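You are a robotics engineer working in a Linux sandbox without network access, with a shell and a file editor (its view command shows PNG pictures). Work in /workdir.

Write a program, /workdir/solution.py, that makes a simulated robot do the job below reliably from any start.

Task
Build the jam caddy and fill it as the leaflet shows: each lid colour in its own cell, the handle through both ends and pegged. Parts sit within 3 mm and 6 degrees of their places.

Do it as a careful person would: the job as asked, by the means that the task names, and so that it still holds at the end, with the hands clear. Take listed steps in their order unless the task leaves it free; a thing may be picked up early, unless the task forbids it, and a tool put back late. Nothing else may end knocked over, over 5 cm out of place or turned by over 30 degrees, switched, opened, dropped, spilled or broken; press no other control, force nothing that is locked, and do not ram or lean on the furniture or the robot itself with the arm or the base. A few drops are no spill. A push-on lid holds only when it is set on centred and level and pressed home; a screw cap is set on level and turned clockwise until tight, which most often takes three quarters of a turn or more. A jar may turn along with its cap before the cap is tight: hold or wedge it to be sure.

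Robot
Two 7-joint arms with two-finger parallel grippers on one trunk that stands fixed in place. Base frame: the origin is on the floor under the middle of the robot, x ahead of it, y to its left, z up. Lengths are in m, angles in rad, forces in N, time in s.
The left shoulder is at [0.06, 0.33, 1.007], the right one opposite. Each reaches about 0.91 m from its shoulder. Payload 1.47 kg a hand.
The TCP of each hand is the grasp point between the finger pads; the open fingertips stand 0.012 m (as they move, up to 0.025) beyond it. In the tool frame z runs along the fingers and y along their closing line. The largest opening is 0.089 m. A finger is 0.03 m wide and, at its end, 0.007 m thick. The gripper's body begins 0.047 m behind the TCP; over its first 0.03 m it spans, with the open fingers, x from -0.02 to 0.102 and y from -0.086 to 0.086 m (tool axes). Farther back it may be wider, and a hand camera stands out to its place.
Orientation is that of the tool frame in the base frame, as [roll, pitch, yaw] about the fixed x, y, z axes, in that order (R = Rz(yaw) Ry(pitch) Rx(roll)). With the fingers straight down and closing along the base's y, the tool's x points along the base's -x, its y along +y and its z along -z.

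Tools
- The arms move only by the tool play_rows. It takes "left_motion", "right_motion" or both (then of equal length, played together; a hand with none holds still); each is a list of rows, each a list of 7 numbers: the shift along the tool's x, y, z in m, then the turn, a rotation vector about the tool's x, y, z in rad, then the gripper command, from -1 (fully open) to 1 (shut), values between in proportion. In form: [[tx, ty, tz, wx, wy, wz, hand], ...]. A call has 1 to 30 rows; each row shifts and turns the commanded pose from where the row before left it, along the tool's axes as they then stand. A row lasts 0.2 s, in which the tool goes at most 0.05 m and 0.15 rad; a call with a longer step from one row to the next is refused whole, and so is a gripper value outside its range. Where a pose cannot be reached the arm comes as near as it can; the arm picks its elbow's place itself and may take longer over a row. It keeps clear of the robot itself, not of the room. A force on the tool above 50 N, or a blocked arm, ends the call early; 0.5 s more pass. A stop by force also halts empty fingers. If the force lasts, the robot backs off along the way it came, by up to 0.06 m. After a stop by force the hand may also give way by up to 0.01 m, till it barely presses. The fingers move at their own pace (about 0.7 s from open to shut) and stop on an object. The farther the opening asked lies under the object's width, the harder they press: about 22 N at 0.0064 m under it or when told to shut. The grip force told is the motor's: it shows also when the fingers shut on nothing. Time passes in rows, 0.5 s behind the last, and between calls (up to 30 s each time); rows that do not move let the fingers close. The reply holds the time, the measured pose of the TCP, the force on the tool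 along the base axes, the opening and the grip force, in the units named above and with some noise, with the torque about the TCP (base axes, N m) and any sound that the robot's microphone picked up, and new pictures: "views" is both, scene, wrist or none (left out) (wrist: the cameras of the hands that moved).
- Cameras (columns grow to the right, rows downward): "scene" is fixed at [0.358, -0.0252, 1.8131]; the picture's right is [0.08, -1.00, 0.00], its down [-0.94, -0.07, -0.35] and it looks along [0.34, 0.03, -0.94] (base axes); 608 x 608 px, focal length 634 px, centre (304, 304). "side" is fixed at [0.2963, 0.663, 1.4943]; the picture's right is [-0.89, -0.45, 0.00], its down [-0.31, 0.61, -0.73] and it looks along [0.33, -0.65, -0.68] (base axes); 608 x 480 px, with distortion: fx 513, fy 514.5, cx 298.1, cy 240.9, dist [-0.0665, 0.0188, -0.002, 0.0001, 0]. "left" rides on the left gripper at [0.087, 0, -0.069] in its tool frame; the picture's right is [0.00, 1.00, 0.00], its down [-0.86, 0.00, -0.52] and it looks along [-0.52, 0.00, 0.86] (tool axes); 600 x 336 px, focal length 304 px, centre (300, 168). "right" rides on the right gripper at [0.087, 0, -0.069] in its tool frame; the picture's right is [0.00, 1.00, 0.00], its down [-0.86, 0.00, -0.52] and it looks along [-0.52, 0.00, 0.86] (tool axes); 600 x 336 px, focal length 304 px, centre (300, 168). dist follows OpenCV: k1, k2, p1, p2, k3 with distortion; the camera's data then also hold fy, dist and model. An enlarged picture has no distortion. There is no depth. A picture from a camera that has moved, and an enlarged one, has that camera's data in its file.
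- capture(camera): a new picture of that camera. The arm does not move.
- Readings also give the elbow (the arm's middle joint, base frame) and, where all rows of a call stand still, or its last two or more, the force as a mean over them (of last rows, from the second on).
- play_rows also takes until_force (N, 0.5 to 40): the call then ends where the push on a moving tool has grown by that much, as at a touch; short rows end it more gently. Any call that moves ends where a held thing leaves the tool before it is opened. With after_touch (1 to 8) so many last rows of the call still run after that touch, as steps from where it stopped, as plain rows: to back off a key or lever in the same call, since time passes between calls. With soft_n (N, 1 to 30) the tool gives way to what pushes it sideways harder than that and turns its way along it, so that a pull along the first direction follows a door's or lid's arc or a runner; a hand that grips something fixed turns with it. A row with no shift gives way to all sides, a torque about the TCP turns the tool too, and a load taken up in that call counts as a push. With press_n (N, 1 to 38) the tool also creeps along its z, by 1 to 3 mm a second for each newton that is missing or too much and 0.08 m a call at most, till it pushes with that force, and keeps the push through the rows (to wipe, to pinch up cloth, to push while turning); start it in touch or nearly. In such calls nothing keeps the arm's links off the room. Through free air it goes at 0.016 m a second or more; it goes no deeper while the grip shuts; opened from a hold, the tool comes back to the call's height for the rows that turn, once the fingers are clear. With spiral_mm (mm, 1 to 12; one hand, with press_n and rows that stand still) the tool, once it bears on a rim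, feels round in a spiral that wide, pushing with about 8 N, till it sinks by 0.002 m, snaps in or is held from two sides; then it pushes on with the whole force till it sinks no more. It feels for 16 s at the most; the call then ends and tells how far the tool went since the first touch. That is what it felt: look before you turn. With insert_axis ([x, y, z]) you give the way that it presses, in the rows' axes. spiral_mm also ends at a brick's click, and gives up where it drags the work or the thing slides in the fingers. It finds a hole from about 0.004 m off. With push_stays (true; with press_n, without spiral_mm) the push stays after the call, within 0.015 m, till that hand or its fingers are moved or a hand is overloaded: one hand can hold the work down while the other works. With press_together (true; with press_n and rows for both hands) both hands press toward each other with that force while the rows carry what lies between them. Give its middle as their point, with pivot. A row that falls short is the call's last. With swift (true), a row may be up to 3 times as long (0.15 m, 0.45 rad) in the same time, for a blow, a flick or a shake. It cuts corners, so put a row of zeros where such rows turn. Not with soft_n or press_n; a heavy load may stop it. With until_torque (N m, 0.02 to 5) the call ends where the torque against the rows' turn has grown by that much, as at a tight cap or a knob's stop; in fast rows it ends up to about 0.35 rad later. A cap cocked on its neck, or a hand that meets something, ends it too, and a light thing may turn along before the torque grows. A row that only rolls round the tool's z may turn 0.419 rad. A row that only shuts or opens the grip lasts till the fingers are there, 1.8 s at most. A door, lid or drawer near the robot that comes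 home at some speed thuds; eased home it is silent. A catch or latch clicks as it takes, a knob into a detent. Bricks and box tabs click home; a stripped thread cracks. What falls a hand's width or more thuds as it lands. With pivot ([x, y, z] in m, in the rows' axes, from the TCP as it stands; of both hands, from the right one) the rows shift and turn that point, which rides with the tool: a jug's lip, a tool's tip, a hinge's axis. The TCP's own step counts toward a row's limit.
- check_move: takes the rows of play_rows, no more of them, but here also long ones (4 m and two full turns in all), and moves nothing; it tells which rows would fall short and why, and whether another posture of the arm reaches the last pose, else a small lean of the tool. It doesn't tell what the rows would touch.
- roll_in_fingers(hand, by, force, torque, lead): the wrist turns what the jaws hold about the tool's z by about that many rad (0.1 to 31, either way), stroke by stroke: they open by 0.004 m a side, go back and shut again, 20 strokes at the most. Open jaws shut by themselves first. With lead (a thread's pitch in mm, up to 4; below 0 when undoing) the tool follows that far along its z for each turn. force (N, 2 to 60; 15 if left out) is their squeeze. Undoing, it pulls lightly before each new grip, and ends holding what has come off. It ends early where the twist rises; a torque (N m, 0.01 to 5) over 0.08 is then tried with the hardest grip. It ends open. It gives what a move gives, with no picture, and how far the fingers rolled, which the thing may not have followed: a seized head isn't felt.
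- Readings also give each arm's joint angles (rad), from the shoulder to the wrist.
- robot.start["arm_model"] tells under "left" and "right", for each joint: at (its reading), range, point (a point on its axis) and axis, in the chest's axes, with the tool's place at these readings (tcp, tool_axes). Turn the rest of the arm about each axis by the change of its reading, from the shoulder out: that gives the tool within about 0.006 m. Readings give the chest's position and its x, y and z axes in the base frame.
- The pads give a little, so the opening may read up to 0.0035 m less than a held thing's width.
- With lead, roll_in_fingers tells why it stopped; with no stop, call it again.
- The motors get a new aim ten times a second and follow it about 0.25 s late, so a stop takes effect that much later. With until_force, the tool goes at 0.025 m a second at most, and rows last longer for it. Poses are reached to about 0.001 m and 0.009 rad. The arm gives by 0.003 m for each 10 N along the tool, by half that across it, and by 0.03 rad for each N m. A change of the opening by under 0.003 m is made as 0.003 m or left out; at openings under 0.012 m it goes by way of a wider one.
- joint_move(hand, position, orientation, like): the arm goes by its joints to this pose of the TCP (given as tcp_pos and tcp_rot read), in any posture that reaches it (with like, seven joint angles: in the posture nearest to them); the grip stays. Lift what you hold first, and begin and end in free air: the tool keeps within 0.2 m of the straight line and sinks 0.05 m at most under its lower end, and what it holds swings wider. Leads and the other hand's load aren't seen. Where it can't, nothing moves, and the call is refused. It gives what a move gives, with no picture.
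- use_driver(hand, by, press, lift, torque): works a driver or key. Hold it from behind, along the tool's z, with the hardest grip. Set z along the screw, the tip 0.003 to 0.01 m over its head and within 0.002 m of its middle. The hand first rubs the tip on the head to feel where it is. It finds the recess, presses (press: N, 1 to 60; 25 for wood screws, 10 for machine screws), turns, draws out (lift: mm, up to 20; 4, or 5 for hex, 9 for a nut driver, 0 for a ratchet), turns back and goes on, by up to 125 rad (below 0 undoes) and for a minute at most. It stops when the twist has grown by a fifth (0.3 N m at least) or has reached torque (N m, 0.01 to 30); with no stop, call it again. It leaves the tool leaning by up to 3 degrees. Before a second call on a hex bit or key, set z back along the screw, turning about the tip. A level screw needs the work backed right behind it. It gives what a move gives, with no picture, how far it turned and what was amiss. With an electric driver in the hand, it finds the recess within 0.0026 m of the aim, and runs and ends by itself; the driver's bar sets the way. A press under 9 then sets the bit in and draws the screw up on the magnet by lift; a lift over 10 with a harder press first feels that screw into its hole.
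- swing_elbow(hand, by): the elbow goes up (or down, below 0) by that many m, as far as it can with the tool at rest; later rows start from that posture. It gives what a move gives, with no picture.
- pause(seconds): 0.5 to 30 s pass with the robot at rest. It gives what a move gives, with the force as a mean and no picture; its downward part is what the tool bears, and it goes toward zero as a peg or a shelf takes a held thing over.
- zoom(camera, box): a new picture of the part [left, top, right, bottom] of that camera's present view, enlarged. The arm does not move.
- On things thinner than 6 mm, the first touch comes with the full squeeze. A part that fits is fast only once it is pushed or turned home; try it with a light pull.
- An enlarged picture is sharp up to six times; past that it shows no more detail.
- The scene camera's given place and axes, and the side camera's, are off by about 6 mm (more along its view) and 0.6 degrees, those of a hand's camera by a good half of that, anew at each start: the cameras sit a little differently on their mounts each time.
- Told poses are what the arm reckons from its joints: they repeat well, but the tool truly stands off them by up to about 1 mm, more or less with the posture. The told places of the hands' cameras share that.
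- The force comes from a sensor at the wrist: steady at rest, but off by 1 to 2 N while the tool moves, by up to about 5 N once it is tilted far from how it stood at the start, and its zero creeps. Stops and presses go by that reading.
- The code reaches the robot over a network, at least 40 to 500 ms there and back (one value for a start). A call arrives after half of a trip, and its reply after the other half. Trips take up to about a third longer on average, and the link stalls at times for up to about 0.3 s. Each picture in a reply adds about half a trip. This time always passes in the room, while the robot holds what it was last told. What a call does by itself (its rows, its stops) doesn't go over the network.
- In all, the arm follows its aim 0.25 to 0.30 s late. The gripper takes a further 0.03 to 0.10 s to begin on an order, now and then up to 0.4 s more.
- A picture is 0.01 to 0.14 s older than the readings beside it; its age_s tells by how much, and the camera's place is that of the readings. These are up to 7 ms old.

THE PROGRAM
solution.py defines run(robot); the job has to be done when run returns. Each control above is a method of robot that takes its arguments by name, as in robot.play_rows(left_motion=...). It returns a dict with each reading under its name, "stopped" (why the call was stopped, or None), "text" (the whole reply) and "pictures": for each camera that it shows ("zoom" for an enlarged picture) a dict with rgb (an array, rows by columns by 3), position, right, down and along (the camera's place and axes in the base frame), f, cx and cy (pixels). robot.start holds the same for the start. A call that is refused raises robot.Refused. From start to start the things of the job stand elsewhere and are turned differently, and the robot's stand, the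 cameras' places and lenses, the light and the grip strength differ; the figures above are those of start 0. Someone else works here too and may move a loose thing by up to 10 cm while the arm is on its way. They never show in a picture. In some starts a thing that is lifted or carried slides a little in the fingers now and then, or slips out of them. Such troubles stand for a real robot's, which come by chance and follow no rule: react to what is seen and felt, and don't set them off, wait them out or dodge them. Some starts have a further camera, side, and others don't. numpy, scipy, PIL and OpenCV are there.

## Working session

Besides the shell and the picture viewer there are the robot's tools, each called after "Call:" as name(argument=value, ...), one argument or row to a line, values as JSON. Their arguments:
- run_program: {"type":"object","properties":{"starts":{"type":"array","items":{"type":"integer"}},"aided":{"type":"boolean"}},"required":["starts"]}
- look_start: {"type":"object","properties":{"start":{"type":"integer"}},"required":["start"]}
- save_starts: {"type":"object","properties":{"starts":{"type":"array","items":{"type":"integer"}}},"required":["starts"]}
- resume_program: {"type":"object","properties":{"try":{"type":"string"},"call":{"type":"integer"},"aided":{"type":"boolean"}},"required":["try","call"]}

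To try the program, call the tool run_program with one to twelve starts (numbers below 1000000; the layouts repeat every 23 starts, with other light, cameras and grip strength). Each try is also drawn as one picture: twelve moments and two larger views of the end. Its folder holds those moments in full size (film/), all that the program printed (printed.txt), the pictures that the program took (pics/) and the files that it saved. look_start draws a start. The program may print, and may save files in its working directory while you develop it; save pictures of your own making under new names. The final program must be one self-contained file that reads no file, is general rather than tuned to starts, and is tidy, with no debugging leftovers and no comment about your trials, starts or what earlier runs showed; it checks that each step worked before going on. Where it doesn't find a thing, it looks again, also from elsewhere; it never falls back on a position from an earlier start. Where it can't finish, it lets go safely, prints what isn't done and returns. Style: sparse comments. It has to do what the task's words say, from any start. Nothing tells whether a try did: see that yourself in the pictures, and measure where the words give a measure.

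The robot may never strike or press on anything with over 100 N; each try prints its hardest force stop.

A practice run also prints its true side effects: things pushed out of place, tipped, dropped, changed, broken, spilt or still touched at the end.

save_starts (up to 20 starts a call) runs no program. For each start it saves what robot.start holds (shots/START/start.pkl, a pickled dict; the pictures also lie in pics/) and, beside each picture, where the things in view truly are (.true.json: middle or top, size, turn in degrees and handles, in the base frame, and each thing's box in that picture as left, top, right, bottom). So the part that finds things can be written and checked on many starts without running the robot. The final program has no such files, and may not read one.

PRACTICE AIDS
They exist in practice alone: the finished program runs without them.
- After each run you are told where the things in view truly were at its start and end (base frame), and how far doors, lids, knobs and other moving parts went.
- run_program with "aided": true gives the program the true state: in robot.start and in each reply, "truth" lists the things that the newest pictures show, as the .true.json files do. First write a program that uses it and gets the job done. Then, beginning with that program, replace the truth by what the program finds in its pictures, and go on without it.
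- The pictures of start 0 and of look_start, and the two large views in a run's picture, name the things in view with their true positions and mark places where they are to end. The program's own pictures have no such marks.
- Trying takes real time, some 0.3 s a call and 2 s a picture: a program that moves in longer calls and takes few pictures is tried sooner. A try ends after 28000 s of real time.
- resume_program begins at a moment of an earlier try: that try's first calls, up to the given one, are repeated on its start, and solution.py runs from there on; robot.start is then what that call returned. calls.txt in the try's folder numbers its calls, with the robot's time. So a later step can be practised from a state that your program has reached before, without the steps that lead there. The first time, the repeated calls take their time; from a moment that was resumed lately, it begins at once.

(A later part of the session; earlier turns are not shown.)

```bash
cd /workdir && cat src/2_vision.py src/4_world.py
```

```text
# ---------------------------------------------------------------- pictures

# Hue range and saturation range, after balancing on the cream board.
COLOURS = {
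    "red": (-14, 13, 0.45, 1), "orange": (15, 40, 0.55, 1), "yellow": (46, 68, 0.42, 1),
    "green": (80, 130, 0.35, 1), "blue": (205, 245, 0.42, 1), "purple": (262, 315, 0.3, 1),
    "wood": (8, 42, 0.24, 1), "pine": (22, 56, 0.13, 0.68), "paint": (85, 175, 0.14, 1),
    "pink": (-14, 10, 0.25, 1), "cream": (-180, 180, 0, 0.16),
}
LIDS = ("red", "orange", "yellow", "green", "blue", "purple")
OPPONENT = np.array([[0.33, 0.33, 0.33], [1.2, -1.2, 0], [0.7, 0.7, -1.4]], np.float32).T


class View:
    """One picture, with where its camera and both hands stood."""

    def __init__(self, camera, picture, mount, hands, cream=(1.0, 0.89, 0.7)):
        self.camera, self.mount, self.hands = camera, mount, hands
        self.rgb = np.asarray(picture["rgb"])[..., :3]
        self.told = shift(*np.asarray(picture["position"]) * 1000)
        axes = np.array([picture["right"], picture["down"], picture["along"]]).T
        self.told[:3, :3] = Rotation.from_matrix(axes).as_matrix()
        self.f, self.centre = picture["f"], np.array([picture["cx"], picture["cy"]]) - 0.5
        self.size = np.array(self.rgb.shape[1::-1])
        self.nudge, self.maps = np.eye(4), {}
        self.small = cv2.resize(self.rgb, None, fx=0.125, fy=0.125, interpolation=cv2.INTER_AREA) + 2.0
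        self.grid = np.dstack(np.meshgrid(*(np.linspace(0, 1, n) for n in self.small.shape[1::-1])))
        x, y, _ = np.moveaxis(self.ground(self.grid * self.size, BOARD_Z), 2, 0)
        red, _, blue = np.moveaxis(self.small, 2, 0)
        self.pale = ((x > 500) & (x < 850) & (np.abs(y) < 520) & (self.small.min(2) > 50) & (red < 252)
                     & (blue > 0.5 * red) & (blue < 0.97 * red))
        self.cream = np.median((self.small / red[..., None])[self.pale], 0) if self.pale.mean() > 0.2 else cream
        self.gain = (np.mean(self.cream) / np.array(self.cream)).astype(np.float32)
        self.image = cv2.GaussianBlur(self.rgb.astype(np.float32), (0, 0), 0.7) * self.gain

    @cached_property
    def tones(self):
        """The picture relative to the colour that the board has at each place in it."""
        u, v = 2 * self.grid.reshape(-1, 2).T - 1
        A, logs = np.c_[u * 0 + 1, u, v, u * u, u * v, v * v], np.log(self.small * self.gain).reshape(-1, 3)
        level = np.percentile(logs, 75)
        weight = use = 1.0 * (self.pale.ravel() & (np.ptp(logs, axis=1) < 0.2))
        for spread in (0.15, 0.1, 0.06):
            field = level + A @ np.linalg.solve(A.T @ (A * weight[:, None]) + np.diag([0.3, 1, 1, 2, 2, 2]),
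                                                A.T @ ((logs - level) * weight[:, None]))
            weight = use / (1 + (np.abs(logs - field).max(1) / spread) ** 2) ** 2
        field = np.exp(field).reshape(self.small.shape).astype(np.float32)
        return (self.image + 2) / cv2.resize(field, self.rgb.shape[1::-1])

    @property
    def pose(self):
        return self.told @ self.mount.pose @ self.nudge

    def project(self, points):
        c = apply(inv(self.pose), points)
        depth = c[..., 2]
        return c[..., :2] / np.maximum(depth, 1.0)[..., None] * self.f + self.centre, depth

    def ground(self, uv, z):
        """Where the rays through these pixels meet the level z."""
        T = self.pose
        uv = (np.asarray(uv, float) - self.centre) / self.f
        rays = np.concatenate([uv, np.ones_like(uv[..., :1])], axis=-1) @ T[:3, :3].T
        return T[:3, 3] + rays * ((z - T[2, 3]) / np.minimum(rays[..., 2:], -1e-3))

    def inside(self, uv, border=2):
        return ((uv >= border) & (uv <= self.size - 1 - border)).all(-1)

    def place(self, thing):
        if thing.parent is None:
            return thing.pose
        if isinstance(thing.parent, str):
            return self.hands[thing.parent][0] @ thing.pose
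        return self.place(thing.parent) @ thing.pose

    def colour(self, name):
        """How much each pixel is of that colour, from 0 to 1."""
        if name not in self.maps:
            h0, h1, s0, s1 = COLOURS[name]
            hue, sat, value = cv2.split(cv2.cvtColor(self.tones, cv2.COLOR_RGB2HSV))
            off = np.abs(wrap(hue - (h0 + h1) / 2)) - (h1 - h0) / 2
            if name == "pine":
                sat = sat + 0.15 * np.log(value)
            self.maps[name] = (np.clip(1 - off / 6, 0, 1) * np.clip(0.5 + (sat - s0) / (0.8 * s0 + 1e-6), 0, 1)
                               * np.clip(1 - (sat - s1) / 0.1, 0, 1) * np.clip(value / 0.05 - 1, 0, 1))
        return self.maps[name]

    def outlines(self, shape, T):
        """Each solid's outline in pixels."""
        out = []
        for solid in shape.solids:
            uv, depth = self.project(apply(T, solid))
            if depth.min() > 12:
                out.append(cv2.convexHull(uv.clip(-20000, 20000).astype(np.float32))[:, 0])
        return out

    def cover(self, placed, grow=0):
        mask = np.zeros(self.rgb.shape[:2], np.uint8)
        for shape, T in placed:
            for outline in self.outlines(shape, T):
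                cv2.fillConvexPoly(mask, (outline * 8).round().astype(np.int32), 1, shift=3)
        return cv2.dilate(mask, np.ones((2 * grow + 1,) * 2, np.uint8)) > 0

    def hand_shapes(self):
        return [(hand_at(opening), T) for T, opening in self.hands.values()]

    def unhidden(self, X, thing, others):
        """Which of the thing's points are in the picture, with nothing else in front."""
        uv, depth = self.project(X)
        keep, eye = self.inside(uv, 5) & (depth > 30), self.pose[:3, 3]
        blockers = [(o.shape, self.place(o), -0.2 if o.parent is thing else 0.6) for o in others if o is not thing]
        for other, placed, margin in blockers + [(s, p, 1.2) for s, p in self.hand_shapes()]:
            back = inv(placed)
            keep[keep] = ~other.hides(apply(back, X[keep]), apply(back, eye), margin)
        return keep

    def tint(self, thing, others):
        """How much each visible sample of the thing has its colour."""
        X = apply(self.place(thing), MARKS.get(thing.kind, thing.shape).core)
        column, row = self.project(X[self.unhidden(X, thing, others)])[0].round().astype(int).T
        return self.colour(thing.colour)[row, column]

    def edges(self, thing, others):
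        """The thing's edge samples that show: indices, points, pixels, normals, pixels per mm and weights."""
        shape, T = thing.shape, self.place(thing)
        eye = apply(inv(T), self.pose[:3, 3])
        rays = eye - shape.points
        rays /= norm(rays, axis=1)[:, None]
        a, b = (rays * shape.n1).sum(1), (rays * shape.n2).sum(1)
        outline = a * b < 0
        k = np.flatnonzero((outline | (shape.sharp & (a > 0.1) & (b > 0.1)))
                           & (np.abs((rays * shape.tangents).sum(1)) < 0.96))
        k = k[~shape.hides(shape.points[k], eye, -0.2)]
        X = apply(T, shape.points[k])
        uv, depth = self.project(X)
        keep = self.unhidden(X, thing, others) & (X[:, 2] > BOARD_Z + 2.5)
        k, X, uv, depth = k[keep], X[keep], uv[keep], depth[keep]
        along = self.project(X + 0.1 * shape.tangents[k] @ T[:3, :3].T)[0] - uv
        normals = np.c_[-along[:, 1], along[:, 0]] / norm(along, axis=1)[:, None]
        return k, X, uv, normals, self.f / depth, np.where(outline[k], 1.0, 0.5) * shape.weight[k]

    def nearest_edge(self, uv, normals, reach):
        """Offset along each normal to the best colour step within reach (pixels), and its contrast."""
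        d = span(np.ceil(reach.max()) + 1.5, 0.5)
        tangents = np.c_[normals[:, 1], -normals[:, 0]]
        profile = 0
        for side in (-1.5, 0, 1.5):
            q = (uv[:, None] + normals[:, None] * d[:, None] + side * tangents[:, None]).astype(np.float32)
            profile = profile + cv2.remap(self.image, q[..., 0], q[..., 1], cv2.INTER_CUBIC,
                                          borderMode=cv2.BORDER_REPLICATE) / 3
        step = norm((profile[:, 2:] - profile[:, :-2]) @ OPPONENT, axis=2)
        contrast = step[:, 1:-1] / (profile[:, 2:-2].mean(2) + 25)
        peak = (step[:, 1:-1] >= step[:, 2:]) & (step[:, 1:-1] > step[:, :-2])
        d = d[2:-2]
        score = peak * np.minimum(contrast, 0.2 + 0.2 * contrast) * np.exp(-(d / reach[:, None]) ** 2)
        k, i = score.argmax(1), np.arange(len(uv))
        a, b, c = step[i, k], step[i, k + 1], step[i, k + 2]
        found = (score[i, k] > 0) & (np.abs(d[k]) < 1.5 * reach)
        return (d[k] + 0.25 * (a - c) / np.minimum(a - 2 * b + c, -1e-6)) * found, contrast[i, k] * found


class Mount:
    """How a camera truly sits, against where it is told to be."""

    def __init__(self):
        self.pose = np.eye(4)


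FINE = (2.5, 2, 1.5, 1.2, 0.9, 0.7, 0.6)
COARSE = (6, 5, 4, 3) + FINE


def fit(views, used, world, free, reaches=FINE):
    """Move the free things, mounts and views until the edges of the used things match the pictures.

    free maps each of them to the spread of its six degrees of freedom, in its own axes.
    Returns, for each used thing, the share of its edge samples that match and their number.
    """
    slot = {key: slice(6 * i, 6 * i + 6) for i, key in enumerate(free)}
    field = {key: "nudge" if isinstance(key, View) else "pose" for key in free}
    first = {key: getattr(key, field[key]).copy() for key in free}
    stiffness = np.concatenate([1 / np.maximum(np.array(s, float), 1e-4) ** 2 for s in free.values()] or [[]])
    tally = {}

    def slopes(T, X, direction):
        local, pull = apply(inv(T), X), direction @ T[:3, :3]
        return np.c_[pull, np.radians(np.cross(local, pull))]

    for reach in reaches:
        rows = []
        for view, thing in itertools.product(views, used):
            k, X, uv, normals, scale, weight = view.edges(thing, world)
            if len(k) < 4:
                continue
            window = np.maximum(reach * scale, 1.5)
            offset, contrast = view.nearest_edge(uv, normals, window)
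            camera = view.pose
            across = np.c_[normals, -((uv - view.centre) / view.f * normals).sum(1)] @ camera[:3, :3].T
            J = np.zeros((len(k), len(stiffness)))
            link = thing
            while isinstance(link, Thing):
                if link in slot:
                    J[:, slot[link]] = slopes(view.place(link), X, across)
                link = link.parent
            for key in (view, view.mount):
                if key in slot:
                    J[:, slot[key]] = -slopes(camera, X, across)
            noise = 2.5 ** 2 * (0.2 ** 2 + (0.25 / scale) ** 2)
            rows.append((J, offset / scale, weight * np.clip(contrast / 0.12, 0, 1) ** 2 / noise,
                         0.45 * window / scale, contrast, weight, np.full(len(k), used.index(thing)),
                         np.maximum(0.6, 0.8 / scale)))
        if not rows:
            return {thing: (0.0, 0) for thing in used}
        J, miss, trust, width, contrast, weight, owner, allowed = (np.concatenate(c) for c in zip(*rows))
        delta = np.zeros(len(stiffness))
        if free:
            drift = np.concatenate([untwist(inv(first[key]) @ getattr(key, field[key])) for key in free])
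            for _ in range(6):
                w = trust / (1 + ((miss - J @ delta) / width) ** 2) ** 2
                delta = np.linalg.solve(J.T @ (J * w[:, None]) + np.diag(stiffness),
                                        J.T @ (w * miss) - stiffness * drift)
            for key in free:
                setattr(key, field[key], getattr(key, field[key]) @ twist(delta[slot[key]]))
        good = (np.abs(miss - J @ delta) < allowed) & (contrast > 0.05)
        for i, thing in enumerate(used):
            total = weight[owner == i].sum()
            tally[thing] = (weight[good & (owner == i)].sum() / max(total, 1e-6), int((owner == i).sum()))
    return tally


def scan(views, thing, world, *ranges):
    """The thing's pose, shifted and turned about its middle over these six ranges, whose edges show best."""
    moves = np.array(list(itertools.product(*(np.atleast_1d(r) for r in ranges))), float)
    turns, middle = Rotation.from_rotvec(moves[:, 3:], degrees=True).as_matrix(), thing.shape.middle
    score = np.zeros(len(moves))
    for view in views:
        k, _, _, normals, scale, weight = view.edges(thing, world)
        every = slice(None, None, 1 + len(k) // 300)
        k, side, weight = k[every], (normals * np.maximum(scale, 1)[:, None])[every], weight[every] * every.step
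        for i in range(0, len(moves) if len(k) else 0, 1000):
            points = (thing.shape.points[k] - middle) @ turns[i:i + 1000].transpose(0, 2, 1)
            uv = view.project(apply(view.place(thing), points + middle + moves[i:i + 1000, None, :3]))[0]
            a, b = (cv2.remap(view.image, (uv + s * side).astype(np.float32), None, cv2.INTER_LINEAR,
                              borderMode=cv2.BORDER_REPLICATE) for s in BOTH)
            contrast = norm((a - b) @ OPPONENT, axis=2) / ((a + b).mean(2) / 2 + 25)
            score[i:i + 1000] += np.minimum(contrast, 0.2) @ weight
    return thing.pose @ shift(*middle) @ twist(moves[score.argmax()]) @ shift(*-middle)


def settle(views, thing, world, starts, spread):
    """Fit one thing from each start and keep the best. Returns the shares of its edges and colour that show."""
    results = []
    for thing.pose, reaches in starts:
        share, count = fit(views, [thing], world, {thing: spread}, reaches)[thing]
        tint = np.concatenate([view.tint(thing, world) for view in views])
        results.append((share * count / (count + 2), tint.sum() / (len(tint) + 2), thing.pose))
    share, tint, thing.pose = max(results, key=lambda r: r[0] + 0.3 * r[1])
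    return share, tint


def spot(view, shape, like, known, guess, reach, turns=(0,), cell=1.5):
    """Slide and turn the shape's outline over a colour map, near the guess. Returns the best pose and its score.

    like is the map; known marks the pixels that count.
    """
    middle = apply(guess, shape.middle)
    level = middle[2]
    candidates = []
    for angle in turns:
        T = shift(*middle) @ turn(z=angle) @ shift(*-middle) @ guess
        candidates.append((T, [(view.ground(o, level)[:, :2] - middle[:2]) / cell for o in view.outlines(shape, T)]))
    if not all(outlines for _, outlines in candidates):
        return guess, 0.0
    band = max(2, int(round(max(min(5.0, shape.radius / 5), shape.radius / 25) / cell)))
    half = int(min(np.abs(np.vstack([o for _, outlines in candidates for o in outlines])).max(), 400)) + band + 2
    slide = int(np.ceil(reach / cell))
    axis = np.arange(-half - slide, half + slide + 1) * cell
    X, Y = np.meshgrid(middle[0] + axis, middle[1] + axis)
    uv, depth = view.project(np.dstack([X, Y, np.full(X.shape, level)]))
    uv = uv.astype(np.float32)
    counts = cv2.remap(known.astype(np.float32), uv[..., 0], uv[..., 1], cv2.INTER_LINEAR) * (depth > 1)
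    like = cv2.remap(like, uv[..., 0], uv[..., 1], cv2.INTER_LINEAR) * counts
    best = guess, 0.0
    for T, outlines in candidates:
        body = np.zeros((2 * half + 1,) * 2, np.uint8)
        for outline in outlines:
            cv2.fillConvexPoly(body, ((outline + half) * 16).round().astype(np.int32), 1, shift=4)
        ring = cv2.dilate(body, cv2.getStructuringElement(cv2.MORPH_ELLIPSE, (2 * band + 1,) * 2)) - body
        score = 0
        for mask, sign in ((body, 1), (ring, -1)):
            hit, seen = (cv2.matchTemplate(m, mask.astype(np.float32), cv2.TM_CCORR) for m in (like, counts))
            score = score + sign * hit / (0.85 * seen + 0.15 * mask.sum())
        row, column = np.unravel_index(score.argmax(), score.shape)
        if score[row, column] > best[1]:
            best = shift((column - slide) * cell, (row - slide) * cell) @ T, float(score[row, column])
    return best


def blobs(like, least):
    """Centre, area and pixels of each patch of a colour map."""
    count, labels, stats, centres = cv2.connectedComponentsWithStats((like > 0.5).astype(np.uint8))
    order = [i for i in np.argsort(-stats[:, 4]) if i and stats[i, 4] >= least]
    return [(centres[i], stats[i, 4], np.argwhere(labels == i)[:, ::-1]) for i in order[:12]]


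def read_plan(view, axes):
    """The lid colours of the leaflet's view from above: {(row, column): colour}, rows from near, columns from right."""
    discs = {c: [(p, a) for p, a, _ in blobs(view.colour(c), 12)] for c in LIDS if c != "orange"}
    cells = list(itertools.product(range(2), range(3)))
    for anchor, area in discs["blue"]:
        size = np.sqrt(area)
        picks = {}
        for colour, found in discs.items():
            near = [(a, tuple(p)) for p, a in found if norm(p - anchor) < 5.5 * size and 0.35 < a / area < 3]
            if near:
                picks[colour] = max(near)[1]
        if len(picks) < len(discs):
            continue
        P = apply(inv(axes), view.ground(list(picks.values()), BOARD_Z + 30))[:, :2]
        for layout in itertools.permutations(cells, len(picks)):
            A = np.c_[np.array(layout), np.ones(len(layout))]
            (row, column, _), *_ = solution = np.linalg.lstsq(A, P, rcond=None)
            if (row[0] > 1.5 * abs(row[1]) and column[1] > 1.5 * abs(column[0])
                    and np.abs(A @ solution[0] - P).max() < 0.15 * column[1]):
                plan = dict(zip(layout, picks))
                return {cell: plan.get(cell, "orange") for cell in cells}
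    return None


# ---------------------------------------------------------------- what stands where

PARTS = ([("frame", "wood"), ("handle", "wood")] + [("jar", colour) for colour in LIDS]
         + 2 * [("slat", "paint")] + [("long divider", "pine")] + 2 * [("short divider", "pine")]
         + 2 * [("peg", "pink")])
RESTING = {"handle": 10.0, "peg": 1.0}
FOUND = 0.4
# How far a pose may be off, for the fits.
ON_BOARD, IN_CADDY, IN_HAND = (6, 6, 0.5, 0, 0, 3), (1.5, 1.5, 2, 1, 1, 1), (0.4, 3, 3, 3, 0.5, 0.3)
OWN_VIEW, FAR_VIEW = (0.3, 0.3, 0.3, 0.04, 0.04, 0.04), (1, 1, 1, 0.1, 0.1, 0.1)
HAND_MOUNT, SCENE_MOUNT = (3, 3, 3, 0.4, 0.4, 0.4), (6, 6, 10, 0.6, 0.6, 0.6)


def match(view, thing, world, guesses, reach, turns, cell=1.5):
    """The pose near any of the guesses at which the thing's colour shows best, and its score."""
    taken = [(o.shape, view.place(o)) for o in world if o is not thing and o.kind not in ("board", "holder")]
    known = ~(view.cover(taken, 2) | view.cover(view.hand_shapes(), 5))
    for board in (o for o in world if o.kind == "board" and o is not thing):
        where = apply(inv(board.pose), view.ground(view.grid * view.size, BOARD_Z))
        near_part = (where[..., 0] > -252) & (where[..., 0] < 62) & (np.abs(where[..., 1]) < 455)
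        known &= cv2.resize(near_part.astype(np.float32), view.rgb.shape[1::-1]) > 0.5
    like, shape = view.colour(thing.colour), MARKS.get(thing.kind, thing.shape)
    turns = (0,) if thing.kind in MARKS else turns
    return max((spot(view, shape, like, known, guess, reach, turns, cell) for guess in guesses),
               key=lambda found: found[1], default=(thing.pose, 0.0))


def search(views, thing, world, board):
    """Look for the thing all over the near part of the board. Returns its pose and score."""
    best = thing.pose, 0.0
    tiles = [board.pose @ shift(x, y, RESTING.get(thing.kind, 0)) for x in (-190, -50) for y in range(-420, 421, 140)]
    for turns in ((0,), span(90, 10)):
        for view in views:
            guesses = [T for T in tiles if view.inside(view.project(T[:3, 3])[0], -20)]
            pose, _ = match(view, thing, world, guesses, 80, turns, 2.0)
            best = max(best, match(view, thing, world, [pose], 12, span(6, 1.5)), key=lambda b: b[1])
        if best[1] > 1.3 * FOUND:
            break
    return best


def sight(view, thing, world, reach=0):
    """Fix a loose thing's pose from one picture, if it shows within reach of where it was."""
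    before = thing.pose
    standing = tilt(before) < 0.5 and before[2, 3] < BOARD_Z + 11
    starts = [(before, COARSE[2:])]
    if reach and standing:
        turns, cell = (span(6, 2), 1.0) if reach < 50 else (span(90, 5), 2.0)
        seen, _ = match(view, thing, world, [before], reach, turns, cell)
        for thing.pose in (before, seen):
            turns = 0 if thing.kind in ROUND else span(4, 1)
            starts.append((scan([view], thing, world, span(10, 1), span(18, 1.5), 0, 0, 0, turns), FINE))
        starts.append((seen, COARSE))
    share, tint = settle([view], thing, world, starts, ON_BOARD if standing else 6 * (0.7,))
    if share > (0.62 - 0.17 * tint if reach and standing else 0.45) and (tint > 0.25 or thing.kind == "frame"):
        return True
    thing.pose = before
    return False


def carve(views, thing, world, centre):
    """The largest body of points near the centre that have the thing's colour in the pictures and are nothing else."""
    grid = np.stack(np.meshgrid(centre[0] + span(150, 3), centre[1] + span(150, 3), BOARD_Z + np.arange(2, 135, 3)), -1)
    votes = seen = 0
    for view in views:
        uv, depth = view.project(grid)
        column, row = np.moveaxis(uv.round().clip(0, view.size - 1).astype(int), -1, 0)
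        known = view.inside(uv) & (depth > 30) & ~view.cover(view.hand_shapes(), 4)[row, column]
        votes, seen = votes + known * view.colour(thing.colour)[row, column], seen + known
    like = votes / np.maximum(seen, len(views) - 1)
    for other in world:
        if other is not thing and other.kind not in ("board", "holder"):
            live = like > 0.4
            like[live] *= other.shape.distance(apply(inv(views[0].place(other)), grid[live])) > 5
    labels, count = ndimage.label(like > max(0.4, 0.7 * like.max()), np.ones((3, 3, 3)))
    return grid[labels == 1 + np.bincount(labels.ravel())[1:].argmax()] if count else grid[:0, 0, 0]


def recognise(views, thing, world, body):
    """Fit the thing, in any attitude, to a body of points of its colour. Tells whether it matches."""
    centre, mark = body.mean(0), MARKS.get(thing.kind, thing.shape)
    if thing.kind in ROUND:
        attitudes = [np.eye(4), turn(x=180)] + [turn(z=a) @ turn(x=b) for a in range(0, 360, 30) for b in (45, 90)]
    else:
        length = np.linalg.svd(body - centre, full_matrices=False)[2][0]
        along = turn(z=np.degrees(np.arctan2(-length[0], length[1]))) @ turn(x=np.degrees(np.arcsin(length[2])))
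        attitudes = [along @ turn(y=a) for a in range(0, 360, 30)]
    starts = [(thing.pose, COARSE)]
    for T in attitudes:
        thing.pose = shift(*centre) @ T @ shift(*-mark.middle)
        thing.pose = raised(thing.pose, max(0.0, BOARD_Z - apply(thing.pose, thing.shape.corners)[:, 2].min()))
        starts.append((scan(views, thing, world, span(12, 2), span(15, 2.5), span(15, 2), 0, 0, 0), COARSE))
    share, tint = settle(views, thing, world, starts, (10, 10, 10, 15, 15, 15))
    if thing.kind in ("slat", "handle") and tilt(thing.pose) > 90:
        thing.pose = thing.pose @ shift(*mark.middle) @ turn(y=180) @ shift(*-mark.middle)
    return share > 0.5 and tint > 0.3
```

```bash
cd /workdir && sed -n 1,370p src/5_job.py
```

```text
# ---------------------------------------------------------------- grasps

# Width between the pads, then the choices: fingertip height, offset along the thing, lean of the hand.
GRASPS = {
    "slat": (6.8, (15,), (0,), (25, 20, 15, 30)),
    "long divider": (11.8, (15,), (0, -8), (20, 15, 25)),
    "short divider": (5.8, (15,), (31, 27, 35), (20, 15, 25)),
    "jar": (45.0, (43, 46, 48), (0,), (10, 0, 20)),
    "handle": (16.0, (-2, 2), (95,), (10, 0, 20)),
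    "peg": (14.0, (24, 26), (0, 6), (20, 10, 30)),
}
TOP, FLANK, BOTTOM = 0, 1, 2


def grasp(width, height, offset, lean):
    """The tool's pose in the axes of a thing that it pinches across x."""
    height += 15.5 * np.sin(np.radians(abs(lean)))
    return shift(0, offset, height) @ tool(90, lean) @ shift(z=-tip_reach(width))


def grasps(kind, side):
    """The width and the tool's pose, in the thing's axes, of each grasp from that side of it."""
    if side == TOP:
        width, *choices = GRASPS[kind]
        return [(width, grasp(width, *choice)) for choice in itertools.product(*choices)]
    if kind in ROUND:
        width, height, depth = (46.0, 19, 10) if kind == "jar" else (6.0, 3, 3)
        return [(width, shift(z=height) @ tool(90, s * 90 * side) @ shift(z=depth - tip_reach(width))) for s in BOTH]
    thick, length, high = np.ptp(SHAPES[kind].corners, axis=0)
    width, depth = (high, thick) if side == FLANK else (thick, high)
    return [(width, shift(z=high / 2) @ turn(y=s * 90 * side) @ grasp(width, max(1 - depth / 2, -8), offset, lean))
            for offset in (length / 2 - 17, 17 - length / 2, 0) for lean in (0, 10) for s in BOTH]


def spins(kind):
    """The turns that leave a thing looking the same."""
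    return [turn(z=a) for a in range(0, 360, 15 if kind in ROUND else 180)]


def cheapest(options):
    return min(options, key=lambda option: option[0], default=(np.inf,))


# ---------------------------------------------------------------- the job

# Heights over its goal: where a thing is aimed from, and where it meets a rim.
RIMS = {"slat": (42, 38), "long divider": (42, 38), "short divider": (38, 34, NOTCH_Z), "jar": (44, 36), "peg": (27, 21)}
# How far short of its goal a thing is first let go.
SHORT = {"handle": (0, -18, 0), "peg": (0, 0, 10)}
NUDGES = ((1, 0), (-1, 0), (0, 1), (0, -1), (1, 1), (-1, -1), (-1, 1), (1, -1), (2, 0), (-2, 0), (0, 2), (0, -2))
# The two directions in which the nudges go.
LEVEL, UPRIGHT, SIDEWAYS = np.array([((1, 0, 0), (0, 1, 0)), ((1, 0, 0), (0, 0, 1)), ((0, 1, 0), (0, 0.5, 0))])
TRAVEL_Z = BOARD_Z + PEAK + 25
WORKPLACE = shift(x=-180)
USELESS, IN_PLACE = 9.0, 4.0


class Job:
    def __init__(self, robot):
        self.rig = Rig(robot)
        self.hands = self.left, self.right = tuple(self.rig.hands.values())
        self.world, self.racks, self.parts, self.done = [], {}, [], []
        self.board = self.frame = self.workplace = None

    def other(self, hand):
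        return self.right if hand is self.left else self.left

    def place(self, thing):
        if thing.parent is None:
            return thing.pose
        if isinstance(thing.parent, str):
            return self.rig.hands[thing.parent].pose @ thing.pose
        return self.place(thing.parent) @ thing.pose

    def attach(self, thing, parent):
        pose = self.place(thing)
        thing.pose, thing.parent = inv(self.place(parent)) @ pose if parent else pose, parent

    def lose(self, thing):
        self.attach(thing, None)
        self.world.remove(thing)

    def misfit(self, thing):
        """How far a thing is from its goal, and the spin that brings its axes round to the goal's."""
        off = inv(self.place(thing.base) @ thing.goal) @ self.place(thing)
        spin = turn(z=-(heading(off) if thing.kind in ROUND else 180 * round(heading(off) / 180)))
        return apart(thing.shape, off @ spin, np.eye(4)), spin

    # ------------------------------------------------------------ planning

    def clearance(self, shape, T, thing):
        return min(gap(shape, T, SURROUNDINGS, self.board.pose),
                   *(gap(shape, T, o.shape, self.place(o)) for o in self.world if o is not thing))

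    def strain(self, hand, T, opening, thing=None):
        """How awkward a pose of the hand is, by reach, wrist, slant, nearness to the wall and clearance."""
        outward = -apply(inv(self.board.pose) @ T, (0, 0, -WRIST_BACK))[1]
        cost = sum(max(0, excess) ** 2 for excess in (
            (45 - hand.spare_reach(T)) / 14, (abs(hand.wrist_turn(T)) - 95) / 24,
            (30 - hand.wrist_bend(T)) / 5, (130 - tilt(T)) / 5, (outward - 400) / 18))
        if cost < USELESS:
            cost += (max(0, 5 - self.clearance(hand_at(opening), T, thing)) / 1.6) ** 2
        return cost

    def post(self, hand, thing):
        """Where the hand's camera sees the other hand set the thing in."""
        aside = hand.sign * (70 if thing.kind == "short divider" else np.clip(1.4 * thing.goal[1, 3] * hand.sign, 0, 140))
        middle = self.frame.pose[:3, 3]
        return camera_at(middle + (-140, 210 * hand.sign + aside, 275), middle + (0, aside / 2, 60), -70 * hand.sign)

    def ending(self, hand, thing, width, H):
        """The strain of setting the thing in with this grasp, its goal spun to suit, and the tool there."""
        options, post = [], self.post(self.other(hand), thing)
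        for goal in (thing.goal @ spin for spin in spins(thing.kind)):
            T = self.place(thing.base) @ shift(*SHORT.get(thing.kind, (0, 0, 0))) @ goal @ H
            cost = self.strain(hand, T, width + 8, thing)
            if thing.kind == "handle" and (hand is self.left or (goal @ H)[1, 3] > -80):
                cost = np.inf
            if cost < USELESS:
                room = min(gap(hand_at(OPEN), raised(T, z), hand_at(OPEN), post) for z in (50, 110))
                cost += (max(0, 25 - room) / 8) ** 2
            options.append((cost, goal, T))
        return cheapest(options)

    def choose(self, thing):
        """Hand, width, tool and thing in tool for the easiest pick, if possible one that suits the goal too."""
        hands = sorted(self.hands, key=lambda hand: -hand.sign * (thing.pose[1, 3] - self.frame.pose[1, 3]))
        rolls = (0,) if thing.kind in ROUND else (0, 5, -5)
        for (side, direct), hand in itertools.product(((TOP, 1), (TOP, 0), (FLANK, 0), (BOTTOM, 0)), hands):
            options = []
            for rank, (width, H) in enumerate(grasps(thing.kind, side)):
                end, _, liked = self.ending(hand, thing, width, H) if direct else (0, None, tool(180))
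                if end < USELESS:
                    cost, T = cheapest(
                        (self.strain(hand, T, width + 16, thing) + abs(roll) / 4 + 1 - T[:3, 2] @ liked[:3, 2]
                         + abs(heading(T) % 360 - heading(liked) % 360) / 300, T)
                        for spin in spins(thing.kind) for roll in rolls
                        for T in [thing.pose @ spin @ shift(z=6) @ turn(y=roll) @ shift(z=-6) @ H])
                    options.append((max(cost, end) + 0.3 * min(cost, end) + 0.05 * rank, hand, width, T, inv(H)))
                    if options[-1][0] < 0.6:
                        break
            cost, *best = cheapest(options)
            if cost < USELESS + 2:
                return best
        raise Trouble(f"there is no way to take the {thing.name}")

    def meeting(self, giver, thing):
        """Where the held thing is to be for the other hand to take it, and that hand's width and grasp."""
        taker, S, options = self.other(giver), inv(thing.pose), []
        middle = shift(self.frame.pose[0, 3], self.frame.pose[1, 3], TRAVEL_Z + 70)
        for side in (TOP, FLANK):
            for width, plain in grasps(thing.kind, side):
                end = min(self.ending(taker, thing, width, plain)[0], 20) if side == TOP else 40
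                for H in (spin @ plain for spin in spins(thing.kind)):
                    up = -S[:3, 2] - H[:3, 2]
                    room = min(gap(hand_at(giver.opening + 12), S @ shift(z=-a), hand_at(width + 16), H @ shift(z=-b))
                               for a, b in ((0, 0), (0, 35), (35, 0))) if norm(up) > 1.1 else 0
                    if room > 3:
                        ahead = unit(np.cross(H[:3, 2] - S[:3, 2] + (S - H)[:3, 3] / 300, up)) * giver.sign
                        axes = np.eye(4)
                        axes[:3, :3] = ahead, np.cross(unit(up), ahead), unit(up)
                        for angle in span(45, 15):
                            M = middle @ turn(z=angle) @ axes @ shift(*-(S + H)[:3, 3] / 2)
                            cost = max(self.strain(h, M @ G, width, thing) for h, G in ((giver, S), (taker, H)))
                            if cost < USELESS:
                                options.append((cost + end + (angle / 25) ** 2 + 20 / room, M, width, H))
        if not options:
            raise Trouble(f"the {thing.name} cannot be passed to the other hand")
        return cheapest(options)[1:]

    # ------------------------------------------------------------ moving

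    def on_own_side(self, hand, T):
        return hand.sign * (T[1, 3] - self.frame.pose[1, 3]) > 100

    def above(self, hand, T):
        hang = T[2, 3] - apply(T @ hand.load.pose, hand.load.shape.corners)[:, 2].min() if hand.load else 0
        return hand.within_reach(raised(T, max(0.0, TRAVEL_Z + max(hang, 30) - T[2, 3])))

    def travel(self, hand, T):
        """Go to T over the top of everything."""
        hand.tuck()
        if apart(hand_at(0), hand.pose, T) < 25:
            hand.move(T)
        else:
            start, stride = self.above(hand, hand.aim), 30 if hand.load else 45
            across = map(hand.within_reach, steps_between(start, self.above(hand, T), 0.9 * stride))
            hand.move(start, *across, T, stride=stride)
            hand.tuck()
        if norm((hand.pose - T)[:3, 3]) > 15:
            raise Trouble(f"the {hand.side} hand does not get where it is sent")
        hand.aim = shift(*(hand.pose - hand.aim)[:3, 3]) @ hand.aim

    def park(self, hand):
        """Take the hand out of the way, and what it holds to a place over the board."""
        T = shift(400, 150 * hand.sign, 850) @ tool(180 - 90 * hand.sign)
        if hand.load:
            place = apply(self.board.pose, (-170, 230 * hand.sign, 0)) - hand.aim[:3, 3]
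            self.travel(hand, self.above(hand, shift(*place) @ hand.aim))
        elif apart(hand_at(0), hand.pose, T) > 20:
            if hand.pose[0, 3] > 500:
                self.travel(hand, self.above(hand, T))
            if not hand.repose(T):
                self.travel(hand, T)

    def watch(self, hand, thing):
        T = self.post(hand, thing)
        if apart(hand_at(0), hand.pose, T) > 20:
            self.travel(hand, T)

    # ------------------------------------------------------------ seeing

    def halves(self):
        return [self.rig.look("scene", apply(self.board.pose, box(-260, 60, -20 * s, 470 * s, 0, 40))) for s in BOTH]

    def circle(self, hand, point):
        """Pictures of a point from four sides."""
        views = []
        for yaw, lean, distance in ((90, 42, 270), (100, 0, 230), (180, 20, 200), (255, 10, 230)):
            T = tool(yaw * hand.sign, lean)
            T = shift(*(point - apply(T @ HAND_CAMERA, (0, 0, distance)))) @ T
            T = self.above(hand, T)
            while gap(hand_at(OPEN), T, SURROUNDINGS, self.board.pose) < 25:
                T = shift(*(10 * unit(np.array([550, 0]) - T[:2, 3]))) @ T
            if hand.wrist_bend(T) > 12:
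                self.travel(hand, T)
                views.append(self.rig.look(hand.side))
        return views

    def survey(self):
        """Find the board and the parts with the scene camera. Returns the parts and the pictures."""
        for hand in self.hands[::-1]:
            self.park(hand)
        view = self.rig.look("scene")
        self.board = Thing("board", shift(790, 0, BOARD_Z), "cream")
        self.board.pose, _ = match(view, self.board, [], [self.board.pose], 150, span(8, 1), 3.0)
        self.world, things, halves = [self.board], [], self.halves()
        for kind, colour in PARTS:
            things.append(Thing(kind, self.board.pose @ WORKPLACE, colour))
            things[-1].pose, score = search([view] if kind == "frame" else halves, things[-1], self.world, self.board)
            if score > FOUND or kind == "frame":
                self.world.append(things[-1])
        self.frame, self.workplace = things[0], shift(*(self.board.pose @ WORKPLACE)[:3, 3])
        return things[1:], halves

    def read_leaflet(self):
        leaflet = apply(self.board.pose, box(50, 250, -250, 200, 0, 150))
        plan = read_plan(self.rig.look("scene", leaflet), self.board.pose)
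        for y in (-100, 0):
            if not plan:
                eye, target = apply(self.board.pose, [(-110, y, 300), (110, y, 60)])
                self.travel(self.right, self.right.within_reach(camera_at(eye, target, 290)))
                plan = read_plan(self.rig.look("right"), self.board.pose)
        if not plan:
            raise Trouble("the leaflet cannot be read")
        return plan

    def calibrate(self, hand):
        """Find how the hand's camera sits, from views of the frame."""
        views = self.circle(hand, self.frame.pose[:3, 3] + 60 * UP)
        self.frame.pose = raised(self.frame.pose, BOARD_Z - self.frame.pose[2, 3])
        free = {self.frame: (6, 6, 0.2, 0, 0, 3), self.rig.mounts[hand.side]: HAND_MOUNT}
        fit(views, [self.frame], self.world, free, COARSE)
        share, _ = fit(views, [self.frame], self.world, free | {v: OWN_VIEW for v in views})[self.frame]
        if share < 0.65:
            raise Trouble("the frame does not match its pictures")
        self.park(hand)

    def calibrate_scene(self, halves):
        """Find how the scene camera sits, and correct what it showed of the loose things."""
        frame, mount = self.frame, self.rig.mounts["scene"]
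        view = self.rig.look("scene", apply(frame.pose, 1.3 * frame.shape.corners))
        error = shift(*(frame.pose - scan([view], frame, self.world, span(45, 1.5), span(45, 1.5), 0, 0, 0, 0))[:3, 3])
        mount.pose = inv(view.told) @ error @ view.pose
        loose = [thing for thing in self.world if thing is not frame]
        for thing in loose:
            thing.pose = error @ thing.pose
        if fit([view], [frame], self.world, {mount: SCENE_MOUNT}, COARSE)[frame][0] < 0.6:
            raise Trouble("the frame does not match its picture")
        for thing in loose[1:]:
            sight(halves[int(thing.pose[1, 3] < frame.pose[1, 3])], thing, loose, 15)
        self.racks = {t: Thing("holder", t.pose, shape=HOLDERS[t.kind]) for t in loose if t.kind in HOLDERS}
        self.world += self.racks.values()

    def check_frame(self):
        """Find the frame again, and bring it back if it has been moved."""
        frame = self.frame
        view = self.rig.look("scene", apply(frame.pose, box(-180, 180, -210, 210, 0, PEAK)))
        for reach, angle in ((12, 4), (110, 30)):
            start = scan([view], frame, self.world, span(reach, 2), span(reach, 2), 0, 0, 0, span(angle, 1.5))
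            if settle([view], frame, self.world, [(frame.pose, FINE), (start, COARSE)], ON_BOARD)[0] > 0.55:
                return self.draw_frame_near()
        raise Trouble("the frame is not to be seen")

    def locate(self, thing):
        """Search for a thing that has fallen or was not seen, however it lies."""
        last = apply(thing.pose, thing.shape.middle)
        points = list(apply(self.board.pose, [(x, y, 0) for x in (-180, -20) for y in (-330, -120, 120, 330)]))
        points = [last] + sorted(points, key=lambda point: norm(point - last))
        for _ in range(len(points) + 2):
            point = np.r_[points.pop(0)[:2], BOARD_Z + 25]
            hand = self.left if point[1] > self.frame.pose[1, 3] else self.right
            views = self.circle(hand, point)
            self.park(hand)
            views.append(self.rig.look("scene", point + box(-150, 150, -150, 150, -25, 75)))
            body = carve(views, thing, self.world, point)
            if len(body) > 8 and recognise(views, thing, self.world, body):
                return self.world.append(thing)
            if len(body) > 8 and norm(body.mean(0)[:2] - point[:2]) > 50:
                points.insert(0, body.mean(0))
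            if not points:
                break
        raise Trouble(f"the {thing.name} is not to be found")

    def inspect(self, hand, thing):
        """Measure the frame and a thing held over it or set in it, with three cameras."""
        points = np.vstack([apply(self.place(t), t.shape.corners) for t in (thing, self.frame)])
        views = [self.rig.look(hand.side), self.rig.look(self.other(hand).side, points), self.rig.look("scene", points)]
        free = {self.frame: (2, 2, 0.3, 0, 0, 1.5), thing: IN_HAND if thing is hand.load else IN_CADDY}
        if thing.base is not self.frame:
            free[thing.base] = (0.5, 1, 0.5, 0.3, 1, 0.3) if thing.kind == "peg" else (0.5, 0.5, 0.1, 0, 0.5, 0.3)
        settle(views, self.frame, self.world, [(self.frame.pose, FINE), (self.frame.pose, COARSE)], free[self.frame])
        starts = [(thing.pose, FINE), (thing.pose, COARSE)]
        if thing is hand.load:
            starts.append((scan(views, thing, self.world, 0, span(21, 1.5), span(14, 2), span(14, 2), 0, 0), FINE))
        settle(views, thing, self.world, starts, free[thing])
        tally = fit(views, list(free), self.world, free | dict(zip(views, (OWN_VIEW, FAR_VIEW, FAR_VIEW))))
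        if tally[self.frame][0] < 0.5:
            raise Trouble("the frame is not where it was")
        if tally[thing][0] < 0.45:
            raise Trouble(f"the {thing.name} is not where it should be")

    # ------------------------------------------------------------ taking

    def approach(self, hand, thing, width, T, play=16):
        """Look at a loose thing from above and from near by, and pinch it. T is the tool for where it was last seen."""
        planned = thing.pose
        self.travel(hand, hand.within_reach(withdrawn(T, 75)))
        view = self.rig.look(hand.side)
        if not (sight(view, thing, self.world, 30) or sight(view, thing, self.world, 130)):
            if thing is not self.frame:
                self.lose(thing)
            raise Trouble(f"the {thing.name} is not to be seen")
        if thing.kind in ROUND:
            thing.pose = shift(*(thing.pose - planned)[:3, 3]) @ planned
        if apart(thing.shape, planned, thing.pose) > 20:
            return False
        rack = self.racks.pop(thing, None)
        if rack and norm((rack.pose - thing.pose)[:3, 3]) < 20:
            rack.pose = thing.pose
        T, seen = thing.pose @ inv(planned) @ T, thing.pose
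        hand.grip(width + play)
        hand.move(withdrawn(T, 35))
        if not sight(self.rig.look(hand.side), thing, self.world):
            hand.move(hand.within_reach(withdrawn(T, 75)))
            if not sight(self.rig.look(hand.side), thing, self.world):
                return False
        if hand.move(T, guard=6) and hand.pinch(width):
            thing.pose = seen
            return True
        hand.move(hand.within_reach(withdrawn(hand.aim, 50)), stride=15)
        return False

    def draw_frame_near(self):
        """Slide the frame to the near edge of the board, where both hands reach all of it."""
        frame, goal = self.frame, self.workplace
        for _ in range(6):
            frame.pose = frame.pose @ turn(z=180 * round(heading(frame.pose) / 180))
            if apart(frame.shape, frame.pose, goal) < 15:
                return
```

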